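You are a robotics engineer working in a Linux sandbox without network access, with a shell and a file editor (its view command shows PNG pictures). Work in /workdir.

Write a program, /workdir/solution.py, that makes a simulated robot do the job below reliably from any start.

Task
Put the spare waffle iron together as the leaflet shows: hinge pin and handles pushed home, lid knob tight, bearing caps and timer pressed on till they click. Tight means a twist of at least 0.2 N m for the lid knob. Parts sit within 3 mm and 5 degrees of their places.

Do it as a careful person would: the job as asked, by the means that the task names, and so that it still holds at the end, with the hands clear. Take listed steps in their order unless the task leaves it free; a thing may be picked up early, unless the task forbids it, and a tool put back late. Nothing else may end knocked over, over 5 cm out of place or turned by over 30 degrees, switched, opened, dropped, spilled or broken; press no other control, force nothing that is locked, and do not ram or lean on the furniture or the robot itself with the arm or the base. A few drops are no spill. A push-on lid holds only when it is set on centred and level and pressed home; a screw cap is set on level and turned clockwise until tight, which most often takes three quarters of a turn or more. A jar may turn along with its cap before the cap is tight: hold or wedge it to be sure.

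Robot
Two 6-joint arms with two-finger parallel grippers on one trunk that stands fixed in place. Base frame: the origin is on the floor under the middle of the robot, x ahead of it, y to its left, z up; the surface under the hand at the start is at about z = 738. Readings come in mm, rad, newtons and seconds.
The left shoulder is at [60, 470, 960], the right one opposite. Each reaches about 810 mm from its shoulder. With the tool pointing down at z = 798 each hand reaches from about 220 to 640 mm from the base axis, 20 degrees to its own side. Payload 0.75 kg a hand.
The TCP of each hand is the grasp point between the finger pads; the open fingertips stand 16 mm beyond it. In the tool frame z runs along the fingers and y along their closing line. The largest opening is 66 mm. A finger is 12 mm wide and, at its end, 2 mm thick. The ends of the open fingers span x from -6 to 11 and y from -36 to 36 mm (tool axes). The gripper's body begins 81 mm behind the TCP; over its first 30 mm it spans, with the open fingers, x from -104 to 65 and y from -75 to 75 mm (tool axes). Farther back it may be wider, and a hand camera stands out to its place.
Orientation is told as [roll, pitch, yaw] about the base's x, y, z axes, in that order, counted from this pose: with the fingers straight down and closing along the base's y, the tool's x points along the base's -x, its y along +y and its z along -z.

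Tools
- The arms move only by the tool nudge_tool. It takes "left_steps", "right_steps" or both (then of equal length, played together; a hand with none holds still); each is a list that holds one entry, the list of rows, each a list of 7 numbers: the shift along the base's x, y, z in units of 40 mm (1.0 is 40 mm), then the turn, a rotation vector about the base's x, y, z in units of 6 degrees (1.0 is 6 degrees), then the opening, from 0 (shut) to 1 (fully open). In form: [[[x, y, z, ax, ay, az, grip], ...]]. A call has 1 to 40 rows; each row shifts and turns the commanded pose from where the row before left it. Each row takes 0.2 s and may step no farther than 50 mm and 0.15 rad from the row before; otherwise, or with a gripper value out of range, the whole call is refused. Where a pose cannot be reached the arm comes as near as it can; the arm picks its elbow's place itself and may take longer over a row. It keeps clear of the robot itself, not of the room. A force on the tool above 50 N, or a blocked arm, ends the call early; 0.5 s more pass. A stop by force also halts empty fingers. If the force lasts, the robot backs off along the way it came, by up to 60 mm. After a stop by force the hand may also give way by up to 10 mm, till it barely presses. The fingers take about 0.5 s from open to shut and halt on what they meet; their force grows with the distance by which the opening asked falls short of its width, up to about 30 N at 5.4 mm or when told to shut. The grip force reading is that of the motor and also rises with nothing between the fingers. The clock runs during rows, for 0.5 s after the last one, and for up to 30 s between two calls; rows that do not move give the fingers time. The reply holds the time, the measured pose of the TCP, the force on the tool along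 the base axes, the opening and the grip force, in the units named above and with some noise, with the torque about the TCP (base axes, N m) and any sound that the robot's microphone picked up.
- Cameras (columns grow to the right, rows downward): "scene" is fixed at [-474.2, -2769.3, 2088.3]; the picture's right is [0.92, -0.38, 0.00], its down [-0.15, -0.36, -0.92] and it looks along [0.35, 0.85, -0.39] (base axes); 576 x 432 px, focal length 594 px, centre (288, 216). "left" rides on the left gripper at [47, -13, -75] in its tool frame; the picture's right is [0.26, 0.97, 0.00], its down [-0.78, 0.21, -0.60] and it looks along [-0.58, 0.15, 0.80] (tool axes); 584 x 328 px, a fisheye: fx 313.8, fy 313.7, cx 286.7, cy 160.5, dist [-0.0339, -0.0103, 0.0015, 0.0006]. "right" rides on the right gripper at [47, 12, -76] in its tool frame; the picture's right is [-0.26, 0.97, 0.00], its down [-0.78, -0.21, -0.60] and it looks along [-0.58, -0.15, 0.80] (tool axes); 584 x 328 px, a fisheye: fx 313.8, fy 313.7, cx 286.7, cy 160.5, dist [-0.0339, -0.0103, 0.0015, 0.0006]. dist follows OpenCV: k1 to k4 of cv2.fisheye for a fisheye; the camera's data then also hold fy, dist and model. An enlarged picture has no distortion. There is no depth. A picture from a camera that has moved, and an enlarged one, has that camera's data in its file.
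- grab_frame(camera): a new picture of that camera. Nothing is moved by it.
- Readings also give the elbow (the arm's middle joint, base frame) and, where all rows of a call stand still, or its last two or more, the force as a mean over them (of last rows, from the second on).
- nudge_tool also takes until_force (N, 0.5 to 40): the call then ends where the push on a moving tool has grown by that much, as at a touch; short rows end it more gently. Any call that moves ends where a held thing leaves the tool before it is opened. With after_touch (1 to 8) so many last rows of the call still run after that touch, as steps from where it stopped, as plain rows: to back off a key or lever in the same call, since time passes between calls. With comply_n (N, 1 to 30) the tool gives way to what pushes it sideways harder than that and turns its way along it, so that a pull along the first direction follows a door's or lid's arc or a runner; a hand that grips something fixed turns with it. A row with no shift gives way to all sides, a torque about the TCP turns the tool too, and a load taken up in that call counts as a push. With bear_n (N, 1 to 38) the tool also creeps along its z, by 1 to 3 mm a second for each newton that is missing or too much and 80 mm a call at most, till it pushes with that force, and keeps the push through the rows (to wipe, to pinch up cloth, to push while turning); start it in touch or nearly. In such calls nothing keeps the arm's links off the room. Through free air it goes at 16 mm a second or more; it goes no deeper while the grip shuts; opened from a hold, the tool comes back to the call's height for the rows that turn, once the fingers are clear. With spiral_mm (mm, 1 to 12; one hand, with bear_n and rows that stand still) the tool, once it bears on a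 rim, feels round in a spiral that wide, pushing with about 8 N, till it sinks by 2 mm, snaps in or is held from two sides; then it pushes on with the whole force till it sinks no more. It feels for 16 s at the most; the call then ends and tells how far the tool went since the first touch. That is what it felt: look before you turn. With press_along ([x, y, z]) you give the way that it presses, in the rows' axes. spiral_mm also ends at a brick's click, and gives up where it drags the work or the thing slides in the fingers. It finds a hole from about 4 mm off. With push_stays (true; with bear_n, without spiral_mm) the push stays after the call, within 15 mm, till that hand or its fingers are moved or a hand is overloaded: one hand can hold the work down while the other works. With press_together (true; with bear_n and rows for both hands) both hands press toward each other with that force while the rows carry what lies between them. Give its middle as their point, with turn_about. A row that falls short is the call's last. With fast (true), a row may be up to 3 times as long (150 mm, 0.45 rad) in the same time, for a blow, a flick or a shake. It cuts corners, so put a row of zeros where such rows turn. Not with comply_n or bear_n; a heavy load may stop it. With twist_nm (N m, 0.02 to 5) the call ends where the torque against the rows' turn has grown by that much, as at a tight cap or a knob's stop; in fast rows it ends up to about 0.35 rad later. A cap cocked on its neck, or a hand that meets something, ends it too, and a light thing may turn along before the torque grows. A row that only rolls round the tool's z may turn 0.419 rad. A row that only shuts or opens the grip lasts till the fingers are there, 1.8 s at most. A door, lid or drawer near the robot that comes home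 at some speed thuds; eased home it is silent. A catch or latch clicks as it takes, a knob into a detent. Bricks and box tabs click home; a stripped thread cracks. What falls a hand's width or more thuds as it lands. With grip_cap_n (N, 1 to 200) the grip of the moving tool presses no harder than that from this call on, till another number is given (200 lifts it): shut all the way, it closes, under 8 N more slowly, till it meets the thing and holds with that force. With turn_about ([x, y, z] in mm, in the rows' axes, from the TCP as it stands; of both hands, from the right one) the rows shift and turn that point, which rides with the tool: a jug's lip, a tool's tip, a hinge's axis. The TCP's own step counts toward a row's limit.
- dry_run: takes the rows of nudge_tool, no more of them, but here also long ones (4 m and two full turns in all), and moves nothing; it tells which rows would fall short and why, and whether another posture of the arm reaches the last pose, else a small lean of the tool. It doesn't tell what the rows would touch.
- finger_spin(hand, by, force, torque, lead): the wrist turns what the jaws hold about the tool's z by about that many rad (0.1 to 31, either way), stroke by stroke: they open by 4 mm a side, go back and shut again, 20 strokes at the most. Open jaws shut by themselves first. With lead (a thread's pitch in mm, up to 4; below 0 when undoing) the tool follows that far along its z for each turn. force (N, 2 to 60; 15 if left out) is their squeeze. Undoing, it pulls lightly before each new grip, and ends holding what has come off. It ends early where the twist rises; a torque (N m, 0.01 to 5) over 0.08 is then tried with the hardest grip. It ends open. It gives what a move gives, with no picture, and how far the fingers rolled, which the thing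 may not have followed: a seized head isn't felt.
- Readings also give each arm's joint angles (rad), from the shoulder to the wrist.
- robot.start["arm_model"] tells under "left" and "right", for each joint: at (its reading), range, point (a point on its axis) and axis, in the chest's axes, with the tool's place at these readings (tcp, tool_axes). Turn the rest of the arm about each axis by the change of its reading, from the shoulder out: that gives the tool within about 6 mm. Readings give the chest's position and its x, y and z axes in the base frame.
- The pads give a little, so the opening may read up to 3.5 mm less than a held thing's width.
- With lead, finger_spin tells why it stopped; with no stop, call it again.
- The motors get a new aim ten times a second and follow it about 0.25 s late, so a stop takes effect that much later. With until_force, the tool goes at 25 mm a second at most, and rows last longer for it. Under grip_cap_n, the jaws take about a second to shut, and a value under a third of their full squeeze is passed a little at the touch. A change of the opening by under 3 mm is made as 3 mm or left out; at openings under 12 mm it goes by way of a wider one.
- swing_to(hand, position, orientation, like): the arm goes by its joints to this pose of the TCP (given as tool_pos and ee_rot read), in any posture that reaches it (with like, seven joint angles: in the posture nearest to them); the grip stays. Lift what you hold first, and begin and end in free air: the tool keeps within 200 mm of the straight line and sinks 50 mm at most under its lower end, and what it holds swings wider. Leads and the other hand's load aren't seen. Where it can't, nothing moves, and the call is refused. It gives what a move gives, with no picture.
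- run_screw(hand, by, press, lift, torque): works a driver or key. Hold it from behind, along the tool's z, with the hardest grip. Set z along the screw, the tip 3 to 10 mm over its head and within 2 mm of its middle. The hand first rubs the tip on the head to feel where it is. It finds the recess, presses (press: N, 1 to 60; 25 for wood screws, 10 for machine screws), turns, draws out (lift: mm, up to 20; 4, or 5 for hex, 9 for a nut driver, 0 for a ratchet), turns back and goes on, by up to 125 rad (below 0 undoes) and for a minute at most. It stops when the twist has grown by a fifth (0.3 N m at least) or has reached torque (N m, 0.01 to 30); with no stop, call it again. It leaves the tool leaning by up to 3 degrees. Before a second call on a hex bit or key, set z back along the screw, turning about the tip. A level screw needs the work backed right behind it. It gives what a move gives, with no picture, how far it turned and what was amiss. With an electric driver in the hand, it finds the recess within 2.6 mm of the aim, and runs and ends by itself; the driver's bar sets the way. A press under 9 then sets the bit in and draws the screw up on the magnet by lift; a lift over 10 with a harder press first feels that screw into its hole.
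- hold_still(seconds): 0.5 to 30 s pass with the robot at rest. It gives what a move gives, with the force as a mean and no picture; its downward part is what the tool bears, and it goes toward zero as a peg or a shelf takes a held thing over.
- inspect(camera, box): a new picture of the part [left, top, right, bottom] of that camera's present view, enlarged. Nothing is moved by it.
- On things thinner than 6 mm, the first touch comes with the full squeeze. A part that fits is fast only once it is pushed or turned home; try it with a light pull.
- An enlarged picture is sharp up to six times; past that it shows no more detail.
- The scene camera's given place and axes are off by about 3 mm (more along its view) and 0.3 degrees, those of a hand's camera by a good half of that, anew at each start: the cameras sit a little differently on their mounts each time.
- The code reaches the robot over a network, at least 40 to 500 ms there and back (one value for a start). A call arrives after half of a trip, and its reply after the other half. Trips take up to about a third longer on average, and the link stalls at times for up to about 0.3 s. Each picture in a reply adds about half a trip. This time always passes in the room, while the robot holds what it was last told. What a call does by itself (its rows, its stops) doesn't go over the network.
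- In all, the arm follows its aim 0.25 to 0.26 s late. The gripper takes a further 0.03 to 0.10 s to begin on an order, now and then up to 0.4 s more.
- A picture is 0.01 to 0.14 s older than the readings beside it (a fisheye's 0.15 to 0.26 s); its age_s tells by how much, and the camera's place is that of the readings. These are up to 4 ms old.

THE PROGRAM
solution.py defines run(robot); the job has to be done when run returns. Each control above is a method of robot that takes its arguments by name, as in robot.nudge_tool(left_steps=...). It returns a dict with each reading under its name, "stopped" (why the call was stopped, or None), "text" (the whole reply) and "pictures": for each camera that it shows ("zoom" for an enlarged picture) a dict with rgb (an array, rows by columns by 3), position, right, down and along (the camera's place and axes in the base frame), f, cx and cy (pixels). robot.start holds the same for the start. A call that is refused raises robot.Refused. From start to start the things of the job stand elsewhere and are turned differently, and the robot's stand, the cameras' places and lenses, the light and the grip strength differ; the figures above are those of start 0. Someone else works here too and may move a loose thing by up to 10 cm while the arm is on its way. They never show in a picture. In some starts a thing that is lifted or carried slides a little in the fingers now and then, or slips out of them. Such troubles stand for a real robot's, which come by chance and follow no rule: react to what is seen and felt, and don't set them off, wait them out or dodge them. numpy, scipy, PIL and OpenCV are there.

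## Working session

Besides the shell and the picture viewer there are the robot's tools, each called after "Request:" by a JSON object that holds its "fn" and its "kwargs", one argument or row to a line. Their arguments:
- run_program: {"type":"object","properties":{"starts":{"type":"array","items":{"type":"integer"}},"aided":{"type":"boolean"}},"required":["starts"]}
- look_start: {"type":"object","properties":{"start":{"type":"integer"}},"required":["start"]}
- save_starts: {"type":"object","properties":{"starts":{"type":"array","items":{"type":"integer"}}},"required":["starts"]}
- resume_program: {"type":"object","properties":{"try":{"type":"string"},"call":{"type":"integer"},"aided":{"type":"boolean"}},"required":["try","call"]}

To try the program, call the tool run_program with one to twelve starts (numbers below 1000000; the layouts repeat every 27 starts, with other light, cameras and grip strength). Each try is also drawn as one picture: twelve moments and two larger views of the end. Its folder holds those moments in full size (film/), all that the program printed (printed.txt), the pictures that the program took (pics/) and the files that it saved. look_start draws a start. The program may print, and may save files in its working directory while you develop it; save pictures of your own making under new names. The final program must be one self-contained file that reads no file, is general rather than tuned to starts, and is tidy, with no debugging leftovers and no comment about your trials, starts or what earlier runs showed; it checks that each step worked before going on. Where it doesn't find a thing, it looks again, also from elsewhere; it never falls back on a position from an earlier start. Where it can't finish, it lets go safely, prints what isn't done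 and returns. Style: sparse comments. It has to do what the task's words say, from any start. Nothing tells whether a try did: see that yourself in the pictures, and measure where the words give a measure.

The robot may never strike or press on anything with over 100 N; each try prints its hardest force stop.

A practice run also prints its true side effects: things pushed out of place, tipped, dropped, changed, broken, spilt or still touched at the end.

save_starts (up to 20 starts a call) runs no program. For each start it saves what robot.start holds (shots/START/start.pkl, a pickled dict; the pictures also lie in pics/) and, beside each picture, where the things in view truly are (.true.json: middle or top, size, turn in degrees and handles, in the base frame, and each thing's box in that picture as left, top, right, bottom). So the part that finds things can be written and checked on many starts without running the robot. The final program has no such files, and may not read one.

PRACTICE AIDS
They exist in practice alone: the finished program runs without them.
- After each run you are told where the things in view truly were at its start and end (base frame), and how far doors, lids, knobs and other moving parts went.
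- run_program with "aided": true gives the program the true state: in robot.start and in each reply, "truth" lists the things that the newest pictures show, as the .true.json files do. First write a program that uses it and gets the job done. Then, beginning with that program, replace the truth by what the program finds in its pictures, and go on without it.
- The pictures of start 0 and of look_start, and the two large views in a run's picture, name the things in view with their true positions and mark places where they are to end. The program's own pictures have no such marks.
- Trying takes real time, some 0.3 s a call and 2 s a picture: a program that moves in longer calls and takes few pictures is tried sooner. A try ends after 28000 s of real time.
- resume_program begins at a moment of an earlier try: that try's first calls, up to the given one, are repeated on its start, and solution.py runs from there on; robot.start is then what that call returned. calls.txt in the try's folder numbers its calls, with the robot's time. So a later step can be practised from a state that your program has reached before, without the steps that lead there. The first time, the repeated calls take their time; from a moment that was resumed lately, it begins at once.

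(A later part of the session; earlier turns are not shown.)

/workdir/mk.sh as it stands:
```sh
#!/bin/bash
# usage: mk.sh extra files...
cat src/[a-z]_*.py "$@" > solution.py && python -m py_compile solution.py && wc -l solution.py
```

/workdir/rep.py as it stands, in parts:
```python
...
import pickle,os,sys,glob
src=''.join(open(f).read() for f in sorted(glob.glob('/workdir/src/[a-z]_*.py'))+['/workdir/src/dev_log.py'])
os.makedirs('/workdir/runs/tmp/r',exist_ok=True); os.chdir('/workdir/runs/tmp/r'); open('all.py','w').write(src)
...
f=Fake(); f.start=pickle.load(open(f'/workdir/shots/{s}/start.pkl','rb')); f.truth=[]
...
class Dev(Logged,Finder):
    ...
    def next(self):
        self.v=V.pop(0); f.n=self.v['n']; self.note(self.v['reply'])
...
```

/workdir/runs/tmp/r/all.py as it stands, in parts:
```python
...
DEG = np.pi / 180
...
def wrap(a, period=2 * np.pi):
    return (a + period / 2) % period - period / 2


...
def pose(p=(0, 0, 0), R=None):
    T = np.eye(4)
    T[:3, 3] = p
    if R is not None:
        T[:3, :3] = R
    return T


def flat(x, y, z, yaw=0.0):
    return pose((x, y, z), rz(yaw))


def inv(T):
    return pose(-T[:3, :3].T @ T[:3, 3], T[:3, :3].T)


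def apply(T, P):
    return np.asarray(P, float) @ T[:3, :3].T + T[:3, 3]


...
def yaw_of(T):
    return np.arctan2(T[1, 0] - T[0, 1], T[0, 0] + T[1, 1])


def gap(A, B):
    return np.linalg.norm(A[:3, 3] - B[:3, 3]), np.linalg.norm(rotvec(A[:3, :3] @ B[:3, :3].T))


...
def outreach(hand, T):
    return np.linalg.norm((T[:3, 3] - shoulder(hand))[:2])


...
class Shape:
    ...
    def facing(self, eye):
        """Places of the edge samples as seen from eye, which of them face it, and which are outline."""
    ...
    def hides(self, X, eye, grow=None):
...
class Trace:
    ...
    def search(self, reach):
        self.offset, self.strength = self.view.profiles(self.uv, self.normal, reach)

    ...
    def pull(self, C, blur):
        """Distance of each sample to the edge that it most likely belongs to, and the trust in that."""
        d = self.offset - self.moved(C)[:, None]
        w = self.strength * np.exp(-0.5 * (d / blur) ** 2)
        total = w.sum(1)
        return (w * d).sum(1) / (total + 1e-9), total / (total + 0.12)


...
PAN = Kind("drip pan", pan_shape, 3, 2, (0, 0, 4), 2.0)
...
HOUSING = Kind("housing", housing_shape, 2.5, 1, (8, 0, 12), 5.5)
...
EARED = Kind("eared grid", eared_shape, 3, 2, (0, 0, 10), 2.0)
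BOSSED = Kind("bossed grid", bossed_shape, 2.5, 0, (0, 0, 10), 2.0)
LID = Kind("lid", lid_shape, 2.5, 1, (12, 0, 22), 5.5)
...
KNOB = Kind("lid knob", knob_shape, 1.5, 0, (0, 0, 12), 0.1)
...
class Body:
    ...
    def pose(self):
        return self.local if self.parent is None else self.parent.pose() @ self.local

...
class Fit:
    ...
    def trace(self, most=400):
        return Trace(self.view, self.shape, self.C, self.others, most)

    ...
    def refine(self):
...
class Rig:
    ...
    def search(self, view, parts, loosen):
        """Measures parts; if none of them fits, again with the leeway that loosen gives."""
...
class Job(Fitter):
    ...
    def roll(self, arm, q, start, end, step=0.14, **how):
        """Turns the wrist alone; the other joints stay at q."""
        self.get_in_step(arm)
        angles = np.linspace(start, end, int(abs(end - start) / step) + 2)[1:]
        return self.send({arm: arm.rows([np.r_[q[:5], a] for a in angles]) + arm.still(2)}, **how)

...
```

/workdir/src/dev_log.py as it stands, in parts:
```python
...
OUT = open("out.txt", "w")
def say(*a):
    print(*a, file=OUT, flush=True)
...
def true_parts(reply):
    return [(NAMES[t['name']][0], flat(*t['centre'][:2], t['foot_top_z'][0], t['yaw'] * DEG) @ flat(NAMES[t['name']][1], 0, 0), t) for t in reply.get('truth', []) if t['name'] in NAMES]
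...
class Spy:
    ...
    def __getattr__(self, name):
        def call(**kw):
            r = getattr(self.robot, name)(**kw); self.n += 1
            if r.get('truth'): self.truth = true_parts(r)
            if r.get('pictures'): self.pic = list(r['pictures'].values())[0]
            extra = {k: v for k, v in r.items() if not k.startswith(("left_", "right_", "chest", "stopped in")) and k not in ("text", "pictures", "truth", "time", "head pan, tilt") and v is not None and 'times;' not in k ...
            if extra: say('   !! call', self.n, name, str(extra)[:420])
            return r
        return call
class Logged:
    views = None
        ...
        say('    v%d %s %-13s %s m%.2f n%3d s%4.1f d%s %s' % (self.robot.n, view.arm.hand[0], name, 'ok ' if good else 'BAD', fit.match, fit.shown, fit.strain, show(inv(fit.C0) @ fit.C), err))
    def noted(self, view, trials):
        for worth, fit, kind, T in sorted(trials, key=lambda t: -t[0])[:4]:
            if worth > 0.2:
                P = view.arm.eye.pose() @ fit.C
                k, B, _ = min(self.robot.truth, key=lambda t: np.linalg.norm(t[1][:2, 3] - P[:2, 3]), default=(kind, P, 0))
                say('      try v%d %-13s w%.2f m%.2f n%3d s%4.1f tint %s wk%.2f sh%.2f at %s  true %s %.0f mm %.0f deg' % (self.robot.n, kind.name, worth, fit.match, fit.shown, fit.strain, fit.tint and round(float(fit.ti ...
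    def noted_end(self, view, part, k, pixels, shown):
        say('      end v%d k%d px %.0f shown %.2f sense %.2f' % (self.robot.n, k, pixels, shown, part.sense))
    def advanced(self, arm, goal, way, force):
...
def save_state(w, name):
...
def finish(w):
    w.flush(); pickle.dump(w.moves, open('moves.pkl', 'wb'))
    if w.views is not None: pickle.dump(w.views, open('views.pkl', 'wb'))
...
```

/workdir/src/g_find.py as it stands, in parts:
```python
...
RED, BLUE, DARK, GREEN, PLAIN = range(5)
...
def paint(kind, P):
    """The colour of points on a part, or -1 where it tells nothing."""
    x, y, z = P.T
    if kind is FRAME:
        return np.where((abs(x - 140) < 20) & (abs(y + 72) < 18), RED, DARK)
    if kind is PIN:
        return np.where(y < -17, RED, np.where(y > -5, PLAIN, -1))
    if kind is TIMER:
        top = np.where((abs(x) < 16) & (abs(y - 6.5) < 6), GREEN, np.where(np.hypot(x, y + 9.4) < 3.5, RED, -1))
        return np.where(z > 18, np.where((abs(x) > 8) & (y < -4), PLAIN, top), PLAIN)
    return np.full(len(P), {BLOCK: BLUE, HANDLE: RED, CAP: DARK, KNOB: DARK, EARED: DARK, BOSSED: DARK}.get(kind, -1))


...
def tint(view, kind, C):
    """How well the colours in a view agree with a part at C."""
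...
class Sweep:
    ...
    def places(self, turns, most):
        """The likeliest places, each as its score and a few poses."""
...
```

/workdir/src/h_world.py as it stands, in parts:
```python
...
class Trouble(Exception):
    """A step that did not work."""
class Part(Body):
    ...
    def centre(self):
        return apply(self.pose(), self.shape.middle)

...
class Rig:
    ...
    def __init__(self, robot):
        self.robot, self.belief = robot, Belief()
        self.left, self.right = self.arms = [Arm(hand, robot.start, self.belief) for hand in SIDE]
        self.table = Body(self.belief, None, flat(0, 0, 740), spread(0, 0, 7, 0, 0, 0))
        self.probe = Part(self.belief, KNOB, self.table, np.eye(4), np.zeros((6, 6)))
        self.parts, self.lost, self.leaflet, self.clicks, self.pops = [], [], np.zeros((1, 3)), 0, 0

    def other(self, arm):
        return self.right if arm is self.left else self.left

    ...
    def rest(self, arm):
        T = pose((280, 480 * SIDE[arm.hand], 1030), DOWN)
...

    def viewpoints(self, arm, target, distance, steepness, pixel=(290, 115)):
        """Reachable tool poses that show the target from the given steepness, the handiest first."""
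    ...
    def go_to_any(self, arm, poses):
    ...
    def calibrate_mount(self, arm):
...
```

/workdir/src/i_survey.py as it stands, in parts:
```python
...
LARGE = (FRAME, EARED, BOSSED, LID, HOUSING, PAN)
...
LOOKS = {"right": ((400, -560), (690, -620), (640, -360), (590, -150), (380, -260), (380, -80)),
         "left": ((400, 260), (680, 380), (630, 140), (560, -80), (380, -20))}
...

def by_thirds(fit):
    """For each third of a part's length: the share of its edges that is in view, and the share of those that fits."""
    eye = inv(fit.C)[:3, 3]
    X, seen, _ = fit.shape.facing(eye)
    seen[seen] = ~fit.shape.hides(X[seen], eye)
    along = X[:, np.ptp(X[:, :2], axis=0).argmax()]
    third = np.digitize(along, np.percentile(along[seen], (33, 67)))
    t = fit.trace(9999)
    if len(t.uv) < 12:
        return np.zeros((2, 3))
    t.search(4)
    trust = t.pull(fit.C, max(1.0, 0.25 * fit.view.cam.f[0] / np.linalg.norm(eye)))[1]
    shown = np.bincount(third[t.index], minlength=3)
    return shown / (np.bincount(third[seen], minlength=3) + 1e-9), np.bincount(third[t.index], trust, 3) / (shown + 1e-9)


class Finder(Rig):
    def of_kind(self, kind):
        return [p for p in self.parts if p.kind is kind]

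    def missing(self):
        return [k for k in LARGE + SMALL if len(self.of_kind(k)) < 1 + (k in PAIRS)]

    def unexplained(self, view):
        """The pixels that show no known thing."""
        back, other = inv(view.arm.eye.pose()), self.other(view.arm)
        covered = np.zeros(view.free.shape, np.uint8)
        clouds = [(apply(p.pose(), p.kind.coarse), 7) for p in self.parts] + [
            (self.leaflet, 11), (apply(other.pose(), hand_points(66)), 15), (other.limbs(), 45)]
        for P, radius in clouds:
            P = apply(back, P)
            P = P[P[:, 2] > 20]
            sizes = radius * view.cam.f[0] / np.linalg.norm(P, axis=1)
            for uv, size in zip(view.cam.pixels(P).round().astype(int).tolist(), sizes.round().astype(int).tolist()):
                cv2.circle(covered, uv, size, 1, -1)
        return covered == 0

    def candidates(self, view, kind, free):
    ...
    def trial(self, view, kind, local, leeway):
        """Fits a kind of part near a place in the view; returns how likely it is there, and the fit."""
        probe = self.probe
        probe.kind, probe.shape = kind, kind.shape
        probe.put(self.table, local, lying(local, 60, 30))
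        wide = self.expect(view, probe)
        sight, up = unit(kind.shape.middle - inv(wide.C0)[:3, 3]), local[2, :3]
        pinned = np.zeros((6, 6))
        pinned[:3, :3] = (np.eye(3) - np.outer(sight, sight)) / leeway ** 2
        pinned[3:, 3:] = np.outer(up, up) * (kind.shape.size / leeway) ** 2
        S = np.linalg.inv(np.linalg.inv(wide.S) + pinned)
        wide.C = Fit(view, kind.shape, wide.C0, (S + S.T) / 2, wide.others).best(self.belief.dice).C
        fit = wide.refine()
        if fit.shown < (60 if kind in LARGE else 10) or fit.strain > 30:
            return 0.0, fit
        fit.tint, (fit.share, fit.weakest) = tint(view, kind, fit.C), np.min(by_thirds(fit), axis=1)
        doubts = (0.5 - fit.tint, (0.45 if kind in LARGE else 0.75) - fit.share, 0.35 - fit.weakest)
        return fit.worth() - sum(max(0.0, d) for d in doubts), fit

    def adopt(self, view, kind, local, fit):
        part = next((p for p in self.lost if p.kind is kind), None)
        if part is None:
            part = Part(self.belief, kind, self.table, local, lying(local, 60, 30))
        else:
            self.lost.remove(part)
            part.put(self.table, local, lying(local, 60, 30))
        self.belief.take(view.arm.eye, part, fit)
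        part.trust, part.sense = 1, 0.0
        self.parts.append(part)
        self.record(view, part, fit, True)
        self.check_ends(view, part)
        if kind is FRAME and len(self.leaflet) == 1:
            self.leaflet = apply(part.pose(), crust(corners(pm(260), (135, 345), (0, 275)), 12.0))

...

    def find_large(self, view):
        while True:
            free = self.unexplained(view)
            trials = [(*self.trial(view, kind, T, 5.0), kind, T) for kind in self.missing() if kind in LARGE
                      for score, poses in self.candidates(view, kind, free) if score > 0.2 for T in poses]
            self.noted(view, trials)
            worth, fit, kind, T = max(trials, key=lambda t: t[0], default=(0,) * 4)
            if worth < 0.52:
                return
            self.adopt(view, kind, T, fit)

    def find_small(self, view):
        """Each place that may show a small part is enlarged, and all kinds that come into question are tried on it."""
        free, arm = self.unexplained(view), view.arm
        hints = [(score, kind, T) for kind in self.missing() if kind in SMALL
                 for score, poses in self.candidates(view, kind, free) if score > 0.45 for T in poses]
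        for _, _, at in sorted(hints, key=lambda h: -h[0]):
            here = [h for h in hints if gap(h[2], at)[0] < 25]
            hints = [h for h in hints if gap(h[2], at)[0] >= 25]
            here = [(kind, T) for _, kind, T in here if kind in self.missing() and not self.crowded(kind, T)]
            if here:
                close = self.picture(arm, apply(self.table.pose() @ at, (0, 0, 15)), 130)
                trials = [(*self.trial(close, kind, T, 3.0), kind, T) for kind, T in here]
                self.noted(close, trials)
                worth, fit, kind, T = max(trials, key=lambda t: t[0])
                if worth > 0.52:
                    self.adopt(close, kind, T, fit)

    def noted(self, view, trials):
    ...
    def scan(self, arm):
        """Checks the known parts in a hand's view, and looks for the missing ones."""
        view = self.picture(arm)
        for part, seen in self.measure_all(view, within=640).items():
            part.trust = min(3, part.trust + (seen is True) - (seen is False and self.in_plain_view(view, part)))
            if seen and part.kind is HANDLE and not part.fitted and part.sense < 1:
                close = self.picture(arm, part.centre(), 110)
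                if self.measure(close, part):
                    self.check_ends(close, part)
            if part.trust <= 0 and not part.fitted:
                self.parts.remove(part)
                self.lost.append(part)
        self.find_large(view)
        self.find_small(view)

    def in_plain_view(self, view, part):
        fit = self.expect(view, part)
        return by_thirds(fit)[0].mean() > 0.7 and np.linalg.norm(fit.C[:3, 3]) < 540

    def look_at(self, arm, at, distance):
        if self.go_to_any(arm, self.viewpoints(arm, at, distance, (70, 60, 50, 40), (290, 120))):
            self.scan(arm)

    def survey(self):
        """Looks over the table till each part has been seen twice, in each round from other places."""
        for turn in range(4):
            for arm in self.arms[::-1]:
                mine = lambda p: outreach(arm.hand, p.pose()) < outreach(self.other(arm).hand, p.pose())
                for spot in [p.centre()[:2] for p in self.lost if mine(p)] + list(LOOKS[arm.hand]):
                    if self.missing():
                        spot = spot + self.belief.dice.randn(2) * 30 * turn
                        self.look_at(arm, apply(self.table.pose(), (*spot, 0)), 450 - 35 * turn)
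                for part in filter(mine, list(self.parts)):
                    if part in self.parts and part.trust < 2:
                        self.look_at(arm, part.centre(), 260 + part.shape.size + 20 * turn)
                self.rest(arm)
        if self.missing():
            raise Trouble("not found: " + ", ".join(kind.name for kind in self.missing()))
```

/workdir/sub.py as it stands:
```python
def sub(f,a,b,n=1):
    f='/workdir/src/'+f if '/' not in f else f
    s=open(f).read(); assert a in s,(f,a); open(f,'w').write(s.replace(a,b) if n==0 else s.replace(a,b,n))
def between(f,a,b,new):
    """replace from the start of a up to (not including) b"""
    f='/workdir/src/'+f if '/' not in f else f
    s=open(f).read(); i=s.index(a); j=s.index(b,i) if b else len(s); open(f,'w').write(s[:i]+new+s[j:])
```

```bash
cd /workdir && cat > tmp/p.py <<'EOF'
from sub import *
between('i_survey.py','def by_thirds(fit):','class Finder(Rig):','''def telltale(kind, X):
    """The edges that tell a part from one that is much like it, or from itself turned round."""
    x, y, z = X.T
    return {EARED: abs(y) > 88, HOUSING: (z > 28) | (x > 182), PAN: z > 17, LID: abs(x) > 97}.get(kind, z > 16)


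def by_pieces(fit, kind):
    """For each third of a part and for its telltale: the share that is in view, and how much of that fits."""
    eye = inv(fit.C)[:3, 3]
    X, seen, _ = fit.shape.facing(eye)
    seen[seen] = ~fit.shape.hides(X[seen], eye)
    along = X[:, np.ptp(X[:, :2], axis=0).argmax()]
    third = np.digitize(along, np.percentile(along[seen], (33, 67)))
    pieces = np.array([third == 0, third == 1, third == 2, telltale(kind, X)])
    t = fit.trace(9999)
    if len(t.uv) < 12:
        return np.zeros((2, 4))
    t.search(4)
    trust = t.pull(fit.C, max(1.0, 0.25 * fit.view.cam.f[0] / np.linalg.norm(eye)))[1]
    shown = pieces[:, t.index].sum(1)
    return shown / (pieces[:, seen].sum(1) + 1e-9), pieces[:, t.index] @ trust / (shown + 1e-9)


class Trial:
    """A kind of part tried at a place in a view."""

    def __init__(self, kind, local, fit):
        self.kind, self.local, self.fit, self.rank, self.good = kind, local, fit, 0.0, False
        if fit.shown > (60 if kind in LARGE else 10) and fit.strain < 30:
            shares, fits = by_pieces(fit, kind)
            worth = fit.worth() - max(0.0, 0.5 - tint(fit.view, kind, fit.C))
            self.rank = worth + 0.4 * (fits[3] - 0.5) * (shares[3] > 0.2) - 0.12 * (kind in (PAN, BOSSED))
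            self.good = worth > 0.53 and fits.min() > 0.35 and shares.min() > (0.4 if kind in LARGE else 0.7)


''')
sub('i_survey.py','''        """Fits a kind of part near a place in the view; returns how likely it is there, and the fit."""
''','')
between('i_survey.py','''        fit = wide.refine()
''','''        part = next((p for p in self.lost''','''        return Trial(kind, local, wide.refine())

    def adopt(self, trial):
        kind, local, fit, view = trial.kind, trial.local, trial.fit, trial.fit.view
''')
between('i_survey.py','    def find_large(self, view):','    def find_small(self, view):','''    def find_large(self, view):
        """The best fit goes first; one that is too little in view is not taken, but keeps others off its place."""
        free, claimed = self.unexplained(view), []
        hints = [(kind, view.arm.eye.pose(), self.table.pose() @ T) for kind in self.missing() if kind in LARGE
                 for score, poses in self.candidates(view, kind, free) if score > 0.2 for T in poses]
        while hints:
            trials = [self.trial(view, kind, self.sighted_anew(view, eye, T), 5.0) for kind, eye, T in hints]
            self.noted(view, trials)
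            best = max(trials, key=lambda t: t.rank)
            if best.good:
                self.adopt(best)
            elif best.rank > 0.55:
                claimed.append(apply(view.arm.eye.pose() @ best.fit.C, best.kind.coarse))
            hints = [h for h, t in zip(hints, trials) if t.rank > 0.35 and t.kind in self.missing()
                     and t is not best and (gap(t.local, best.local)[0] > 100 or best.rank < 0.55 and not best.good)]
        return claimed

    def sighted_anew(self, view, eye, T):
        """The place on the table that a view shows where it showed T, when its camera was thought to be at eye."""
        now = inv(self.table.pose()) @ view.arm.eye.pose()
        T = now @ inv(eye) @ T
        return flat(*(now + (T - now) * now[2, 3] / (now - T)[2, 3])[:2, 3], 0, yaw_of(T))

''')
sub('i_survey.py','def find_small(self, view):','def find_small(self, view, claimed):')
sub('i_survey.py','free, arm = self.unexplained(view), view.arm','free, arm = self.unexplained(view, claimed), view.arm')
sub('i_survey.py','def unexplained(self, view):','def unexplained(self, view, claimed=()):')
sub('i_survey.py','for p in self.parts] + [\n','for p in self.parts] + [(P, 7) for P in claimed] + [\n')
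sub('i_survey.py','''                trials = [(*self.trial(close, kind, T, 3.0), kind, T) for kind, T in here]
                self.noted(close, trials)
                worth, fit, kind, T = max(trials, key=lambda t: t[0])
                if worth > 0.52:
                    self.adopt(close, kind, T, fit)
''','''                trials = [self.trial(close, kind, T, 3.0) for kind, T in here]
                self.noted(close, trials)
                best = max(trials, key=lambda t: t.rank)
                if best.good:
                    self.adopt(best)
''')
sub('i_survey.py','''        self.find_large(view)
        self.find_small(view)
''','''        self.find_small(view, self.find_large(view))
''')
sub('g_find.py','np.where(y < -17, RED, np.where(y > -5, PLAIN, -1))','np.where(y < -17, RED, -1)')
between('dev_log.py','    def noted(self, view, trials):','    def noted_end','''    def noted(self, view, trials):
        for t in sorted(trials, key=lambda t: -t.rank)[:4]:
            fit, kind = t.fit, t.kind
            if t.rank > 0.3:
                P = view.arm.eye.pose() @ fit.C
                k, B, _ = min(self.robot.truth, key=lambda t: np.linalg.norm(t[1][:2, 3] - P[:2, 3]), default=(kind, P, 0))
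                say('      try v%d %-13s r%.2f %s m%.2f n%3d s%4.1f tint %.2f sh%s f%s at %s  true %s %.0f mm %.0f deg' % (self.robot.n, kind.name, t.rank, 'GOOD' if t.good else 'no  ', fit.match, fit.shown, fit.strain, tint(view, kind, fit.C), *by_pieces(fit, kind), P[:2, 3].round(), k.name, np.linalg.norm(B[:2, 3] - P[:2, 3]), wrap(yaw_of(P) - yaw_of(B), 2 * np.pi / (kind.turns or 99)) / DEG))
''')
sub('dev_log.py',"if r.get('truth'): self.truth = true_parts(r)","""if r.get('truth'):
                new = true_parts(r)
                for k in {k for k, _, _ in new}:
                    mine, old = [t for t in new if t[0] is k], [t for t in self.truth if t[0] is k]
                    for t in mine:
                        if old: old.pop(int(np.argmin([gap(o[1], t[1])[0] for o in old])))
                    self.truth = [t for t in self.truth if t[0] is not k] + mine + old""")
EOF
PYTHONPATH=. python tmp/p.py; for r in "012_start16 14"; do python rep.py $r; grep -E "=== view|try v|end v" runs/tmp/r/out.txt | grep -vE "r0\.[0-3]" | cut -c1-190 | head -60; done; cat tmp/kin_all.txt | tail -9
```

```text
missing [] cpu 56.655848326
=== view 14 right cpu 2
      try v14 frame         r0.89 GOOD m0.78 n162 s 1.9 tint 0.78 sh[0.94 1.   0.64 0.86] f[0.79 0.75 0.82 0.8 ] at [ 618. -162.]  true frame 2 mm 5 deg
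      try v14 frame         r0.88 GOOD m0.77 n162 s 1.8 tint 0.78 sh[0.94 1.   0.64 0.86] f[0.79 0.75 0.82 0.8 ] at [ 618. -162.]  true frame 2 mm 5 deg
      try v14 frame         r0.75 GOOD m0.74 n160 s 1.8 tint 0.40 sh[0.61 1.   0.94 0.85] f[0.8  0.76 0.73 0.77] at [ 618. -162.]  true frame 2 mm -175 deg
      try v14 drip pan      r0.54 GOOD m0.73 n205 s 3.7 tint 1.00 sh[1. 1. 1. 1.] f[0.83 0.61 0.69 0.36] at [ 608. -164.]  true frame 8 mm 5 deg
      try v14 lid           r0.51 no   m0.60 n101 s14.6 tint 1.00 sh[0.02 0.69 0.52 0.34] f[0.72 0.66 0.53 0.41] at [617. 171.]  true eared grid 42 mm 37 deg
      try v14 lid           r0.49 no   m0.51 n108 s 4.2 tint 1.00 sh[0.65 0.91 0.99 0.79] f[0.57 0.4  0.52 0.49] at [807. -65.]  true frame 214 mm 52 deg
      try v14 eared grid    r0.41 no   m0.42 n144 s 0.7 tint 0.97 sh[0.38 0.57 0.25 0.16] f[0.49 0.52 0.22 0.25] at [621.  91.]  true eared grid 46 mm -1 deg
      try v14 drip pan      r0.41 no   m0.54 n115 s 2.2 tint 1.00 sh[0.29 1.   1.   1.  ] f[0.48 0.57 0.55 0.49] at [818. -42.]  true frame 234 mm -76 deg
      try v14 lid           r0.50 no   m0.52 n108 s 3.7 tint 1.00 sh[0.64 0.92 0.99 0.78] f[0.58 0.4  0.51 0.49] at [807. -65.]  true frame 215 mm 52 deg
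      try v14 drip pan      r0.41 no   m0.56 n115 s 3.9 tint 1.00 sh[0.26 1.   1.   1.  ] f[0.5  0.56 0.54 0.48] at [815. -43.]  true frame 232 mm -76 deg
      try v14 drip pan      r0.41 no   m0.56 n115 s 5.7 tint 1.00 sh[0.31 1.   1.   1.  ] f[0.46 0.56 0.53 0.48] at [819. -42.]  true frame 236 mm -76 deg
      try v14 eared grid    r0.41 no   m0.41 n144 s 0.9 tint 0.97 sh[0.36 0.58 0.24 0.15] f[0.48 0.48 0.24 0.18] at [620.  90.]  true eared grid 47 mm -2 deg
      try v14 eared grid    r0.41 no   m0.41 n145 s 0.7 tint 0.97 sh[0.37 0.57 0.25 0.16] f[0.48 0.51 0.25 0.25] at [620.  90.]  true eared grid 47 mm -1 deg
      try v14 handle        r0.98 no   m0.84 n 35 s 1.2 tint 0.75 sh[1.   0.86 0.19 0.63] f[0.89 0.89 0.25 0.86] at [ 693. -404.]  true handle 38 mm 5 deg
      try v14 handle        r0.90 no   m0.79 n 40 s 2.6 tint 0.73 sh[0.26 0.95 1.   0.79] f[0.44 0.89 0.72 0.8 ] at [ 693. -409.]  true handle 35 mm -175 deg
      try v14 hinge pin     r0.43 no   m0.51 n 39 s 4.6 tint 0.56 sh[0.58 1.   1.   0.78] f[0.64 0.42 0.54 0.34] at [ 679. -412.]  true handle 22 mm 101 deg
      try v14 handle        r0.96 GOOD m0.85 n 60 s 0.8 tint 0.73 sh[1. 1. 1. 1.] f[0.89 0.89 0.76 0.8 ] at [ 534. -413.]  true handle 31 mm -175 deg
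      try v14 handle        r0.91 GOOD m0.80 n 63 s 1.4 tint 0.72 sh[1. 1. 1. 1.] f[0.77 0.89 0.75 0.8 ] at [ 534. -413.]  true handle 31 mm 5 deg
      try v14 bearing block r0.93 GOOD m0.83 n 73 s 6.0 tint 0.63 sh[1.   1.   0.77 0.91] f[0.85 0.79 0.82 0.81] at [335. -55.]  true bearing block 3 mm 6 deg
      try v14 bearing block r0.54 no   m0.54 n 70 s 8.5 tint 0.63 sh[0.66 0.97 1.   0.89] f[0.66 0.58 0.53 0.59] at [334. -60.]  true bearing block 7 mm -84 deg
      try v14 handle        r0.89 no   m0.78 n 40 s 3.3 tint 0.73 sh[0.26 0.95 1.   0.79] f[0.45 0.89 0.72 0.8 ] at [ 696. -407.]  true handle 39 mm -174 deg
      try v14 hinge pin     r0.55 no   m0.56 n 36 s 3.4 tint 0.60 sh[1.   1.   0.37 1.  ] f[0.52 0.47 0.77 0.53] at [ 675. -381.]  true handle 49 mm -76 deg
      try v14 timer         r1.03 no   m0.88 n 43 s 0.6 tint 0.99 sh[0.83 0.47 0.22 0.63] f[0.87 0.88 0.89 0.88] at [ 395. -176.]  true timer 10 mm 5 deg
      try v14 bearing block r0.77 GOOD m0.72 n 82 s 7.9 tint 0.63 sh[1. 1. 1. 1.] f[0.62 0.73 0.75 0.73] at [ 410. -101.]  true bearing block 5 mm 5 deg
      try v14 bearing block r0.44 no   m0.47 n 81 s 7.5 tint 0.50 sh[1. 1. 1. 1.] f[0.34 0.66 0.37 0.51] at [ 407. -101.]  true bearing block 5 mm 89 deg
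      try v14 bearing cap   r0.56 no   m0.53 n 38 s 1.5 tint 1.00 sh[0.11 0.68 1.   0.68] f[0.47 0.55 0.51 0.58] at [621.  78.]  true eared grid 58 mm -10 deg
      try v14 lid knob      r0.47 no   m0.45 n 29 s 0.9 tint 1.00 sh[1. 1. 1. 1.] f[0.25 0.6  0.57 0.57] at [597.  86.]  true eared grid 62 mm -1 deg
      try v14 bearing cap   r0.62 no   m0.58 n 38 s 1.1 tint 1.00 sh[0.25 0.64 1.   0.71] f[0.62 0.59 0.52 0.62] at [610. 116.]  true eared grid 32 mm -84 deg
      try v14 lid knob      r0.62 no   m0.59 n 30 s 0.4 tint 0.99 sh[0.26 0.75 1.   0.71] f[0.17 0.57 0.72 0.58] at [ 354. -103.]  true bearing cap 14 mm 0 deg
      try v14 lid knob      r0.48 no   m0.45 n 30 s 2.9 tint 0.99 sh[1. 1. 1. 1.] f[0.34 0.54 0.59 0.6 ] at [588.  68.]  true eared grid 82 mm 1 deg
=== view 16 right cpu 21
      try v16 lid           r0.85 GOOD m0.73 n121 s 3.7 tint 1.00 sh[1.   0.69 0.98 1.  ] f[0.67 0.63 0.85 0.82] at [ 358. -486.]  true lid 7 mm 2 deg
      try v16 lid           r0.48 no   m0.54 n130 s 0.4 tint 1.00 sh[0.4  0.96 1.   0.7 ] f[0.58 0.56 0.45 0.34] at [ 358. -485.]  true lid 8 mm 72 deg
      try v16 housing       r0.46 no   m0.46 n128 s 0.6 tint 1.00 sh[1.   0.72 0.98 1.  ] f[0.32 0.48 0.58 0.52] at [ 359. -484.]  true lid 9 mm 2 deg
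      try v16 housing       r0.40 no   m0.29 n116 s 0.5 tint 1.00 sh[0.09 0.74 1.   0.46] f[0.2  0.08 0.49 0.79] at [ 496. -455.]  true handle 29 mm -28 deg
      try v16 housing       r0.46 no   m0.34 n114 s 0.8 tint 1.00 sh[0.09 0.43 0.96 0.46] f[0.18 0.11 0.51 0.8 ] at [ 499. -456.]  true handle 29 mm -28 deg
      try v16 bearing cap   r0.97 GOOD m0.83 n 61 s 1.7 tint 0.88 sh[1. 1. 1. 1.] f[0.88 0.88 0.78 0.86] at [ 324. -237.]  true bearing cap 5 mm 2 deg
      try v16 lid knob      r0.92 GOOD m0.82 n 41 s 1.0 tint 0.97 sh[1. 1. 1. 1.] f[0.7  0.82 0.87 0.77] at [ 308. -158.]  true lid knob 5 mm -1 deg
      try v16 bearing cap   r0.79 GOOD m0.71 n 62 s 0.5 tint 1.00 sh[1. 1. 1. 1.] f[0.72 0.75 0.61 0.72] at [ 336. -101.]  true bearing cap 6 mm 3 deg
      try v16 timer         r0.81 GOOD m0.74 n 85 s11.5 tint 0.76 sh[1. 1. 1. 1.] f[0.72 0.85 0.64 0.81] at [ 386. -173.]  true timer 6 mm 1 deg
=== view 18 right cpu 30
      try v18 drip pan      r0.44 no   m0.62 n185 s16.0 tint 1.00 sh[1.   0.74 0.01 0.72] f[0.73 0.51 0.5  0.5 ] at [ 592. -668.]  true drip pan 7 mm 0 deg
      try v18 housing       r0.43 no   m0.38 n110 s 1.1 tint 1.00 sh[1. 1. 1. 1.] f[0.4  0.21 0.64 0.64] at [ 870. -414.]  true handle 207 mm -80 deg
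      try v18 housing       r0.43 no   m0.38 n110 s 1.4 tint 1.00 sh[1. 1. 1. 1.] f[0.4  0.21 0.65 0.64] at [ 870. -414.]  true handle 207 mm -80 deg
      try v18 handle        r0.99 GOOD m0.85 n 56 s 1.5 tint 0.74 sh[1. 1. 1. 1.] f[0.89 0.89 0.74 0.87] at [ 668. -427.]  true handle 4 mm 1 deg
      try v18 handle        r0.99 GOOD m0.85 n 56 s 1.4 tint 0.74 sh[1. 1. 1. 1.] f[0.89 0.89 0.73 0.86] at [ 667. -427.]  true handle 4 mm 1 deg
      try v18 handle        r0.85 GOOD m0.75 n 67 s 1.7 tint 0.74 sh[1. 1. 1. 1.] f[0.88 0.89 0.5  0.77] at [ 667. -427.]  true handle 4 mm -179 deg
      try v18 hinge pin     r0.49 no   m0.49 n 54 s 0.5 tint 0.85 sh[1. 1. 1. 1.] f[0.73 0.22 0.47 0.5 ] at [ 658. -432.]  true handle 6 mm 79 deg
=== view 20 right cpu 37
      try v20 drip pan      r0.69 GOOD m0.79 n218 s 6.2 tint 1.00 sh[1.   0.53 1.   0.5 ] f[0.75 0.67 0.82 0.62] at [ 602. -671.]  true drip pan 4 mm -0 deg
      try v20 hinge pin     r0.41 no   m0.62 n 31 s 3.3 tint 1.00 sh[0.   0.87 1.   0.21] f[0.   0.29 0.74 0.  ] at [ 528. -854.]  true drip pan 195 mm 91 deg
=== view 22 right cpu 41
      try v22 housing       r0.40 no   m0.39 n126 s 0.7 tint 1.00 sh[0.6  0.32 0.75 0.96] f[0.33 0.07 0.59 0.53] at [ 409. -787.]  true drip pan 221 mm -1 deg
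=== view 25 left cpu 45
      try v25 eared grid    r0.87 no   m0.77 n223 s 4.4 tint 0.98 sh[0.32 0.67 0.96 0.59] f[0.84 0.79 0.77 0.8 ] at [634. 140.]  true eared grid 6 mm 1 deg
      try v25 eared grid    r0.86 no   m0.77 n223 s 4.3 tint 0.98 sh[0.32 0.67 0.96 0.59] f[0.84 0.79 0.76 0.78] at [634. 140.]  true eared grid 6 mm 1 deg
      try v25 bossed grid   r0.62 no   m0.69 n129 s 4.6 tint 0.97 sh[0.33 0.9  0.92 1.  ] f[0.64 0.63 0.78 0.66] at [643. 145.]  true eared grid 13 mm -0 deg
      try v25 eared grid    r0.61 no   m0.71 n220 s 4.1 tint 0.92 sh[0.3  0.72 0.95 0.62] f[0.71 0.7  0.75 0.28] at [634. 140.]  true eared grid 6 mm -89 deg
      try v25 hinge pin     r0.47 no   m0.67 n 27 s 1.5 tint 0.21 sh[0.09 0.86 1.   0.51] f[0.74 0.52 0.81 0.76] at [ 259. -201.]  true lid knob 65 mm -113 deg
7 15 ok calls 679 pics 214 cpu 50 [ 378.42 -130.  ]
8 15 ok calls 661 pics 209 cpu 56 [ 366.41 -130.  ]
13 15 ok calls 680 pics 214 cpu 59 [ 379.32 -130.  ]
14 15 ok calls 678 pics 214 cpu 61 [ 345. -130.]
16 15 ok calls 649 pics 205 cpu 40 [ 378.05 -130.  ]
18 15 ok calls 661 pics 209 cpu 49 [ 353.87 -132.66]
19 15 ok calls 675 pics 211 cpu 47 [ 435.26 -130.  ]
21 15 ok calls 657 pics 210 cpu 66 [ 352.9 -135.1]
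22 15 ok calls 661 pics 209 cpu 56 [ 376.12 -130.  ]
```

```bash
cd /workdir && cat > tmp/p.py <<'EOF'
from sub import *
sub('i_survey.py','def __init__(self, kind, local, fit):','def __init__(self, kind, local, fit, bar):')
sub('i_survey.py','worth > 0.53 and','worth > bar and')
sub('i_survey.py','Trial(kind, local, wide.refine())','Trial(kind, local, wide.refine(), 0.58 - 0.04 * self.turn)')
sub('i_survey.py','''class Finder(Rig):
''','''class Finder(Rig):
    def __init__(self, robot):
        super().__init__(robot)
        self.probe = Part(self.belief, KNOB, self.table, np.eye(4), np.zeros((6, 6)))
        self.turn, self.leads = 0, []

''')
sub('h_world.py','''        self.probe = Part(self.belief, KNOB, self.table, np.eye(4), np.zeros((6, 6)))
''','')
sub('i_survey.py','''                claimed.append(apply(view.arm.eye.pose() @ best.fit.C, best.kind.coarse))
''','''                claimed.append(apply(view.arm.eye.pose() @ best.fit.C, best.kind.coarse))
                self.follow_up(best)
''')
sub('i_survey.py','''                if best.good:
                    self.adopt(best)

''','''                if best.good:
                    self.adopt(best)
                else:
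                    self.follow_up(best)

    def follow_up(self, trial):
        if trial.rank > 0.68 - 0.06 * self.turn:
            self.leads.append((trial.kind, trial.fit.view.arm.eye.pose() @ trial.fit.C))

''')
between('i_survey.py','    def look_at(self, arm, at, distance):',None,'''    def look_at(self, arm, at, distance):
        at = at + self.belief.dice.randn(3) * (20, 20, 0) * self.turn
        steepness = np.roll((70, 60, 50, 40), -self.turn)
        if self.go_to_any(arm, self.viewpoints(arm, at, distance, steepness, (290, 120))):
            self.scan(arm)

    def survey(self):
        """Looks over the table till each part has been seen twice, in each round from other places."""
        for self.turn in range(4):
            for arm in self.arms[::-1]:
                mine = lambda T: outreach(arm.hand, T) < outreach(self.other(arm).hand, T)
                self.leads += [(p.kind, p.pose()) for p in self.lost if mine(p.pose()) and not self.turn]
                looks = list(LOOKS[arm.hand])
                for _ in range(16):
                    self.leads = [(k, T) for k, T in self.leads if k in self.missing()]
                    lead = next((k for k, (_, T) in enumerate(self.leads) if mine(T)), None)
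                    if lead is not None and (self.lost or not looks):
                        kind, T = self.leads.pop(lead)
                        self.look_at(arm, apply(T, kind.shape.middle), 300 + kind.shape.size)
                        self.leads = [(k, B) for k, B in self.leads if gap(T, B)[0] > 60]
                    elif looks and self.missing():
                        self.look_at(arm, apply(self.table.pose(), (*looks.pop(0), 0)), 450 - 35 * self.turn)
                for part in list(self.parts):
                    if part in self.parts and part.trust < 2 and mine(part.pose()):
                        self.look_at(arm, part.centre(), 260 + part.shape.size)
                self.rest(arm)
        if self.missing():
            raise Trouble("not found: " + ", ".join(kind.name for kind in self.missing()))
''')
sub('i_survey.py','by_thirds(fit)[0].mean() > 0.7','by_pieces(fit, part.kind)[0].mean() > 0.7')
EOF
PYTHONPATH=. python tmp/p.py; cat > exp13.py <<'EOF'

class Dev(Logged, Workplace):
    def look_at(self, arm, at, d):
        say('=== look', arm.hand, at.round(), 'turn', self.turn, 'c%d cpu %.0f' % (self.robot.n, time.process_time()), [k.name for k in self.missing()])
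        super().look_at(arm, at, d)
def compare(w):
    for p in w.parts:
        P = p.pose(); T = min([T for k, T, t in w.robot.truth if k is p.kind], key=lambda T: gap(T, P)[0])
        say('FOUND %-14s err %s %.1f trust %d sense %.2f' % (p.kind.name, (P - T)[:3, 3], wrap(yaw_of(P) - yaw_of(T), 2 * np.pi / (p.kind.turns or 999)) / DEG, p.trust, p.sense))
    say('DONE calls', w.robot.n, 'cpu %.0f' % time.process_time(), 'missing', [k.name for k in w.missing()])
def run(robot):
    import traceback
    w = Dev(Spy(robot)); w.views = []; w.moves = []
    try:
        for arm in w.arms: w.rest(arm)
        for arm in w.arms: w.calibrate_mount(arm)
        w.survey(); save_state(w, 'survey')
    except Exception:
        traceback.print_exc(file=OUT)
    compare(w); finish(w)
EOF
./mk.sh src/dev_log.py exp13.py
```

```text
2978 solution.py
```

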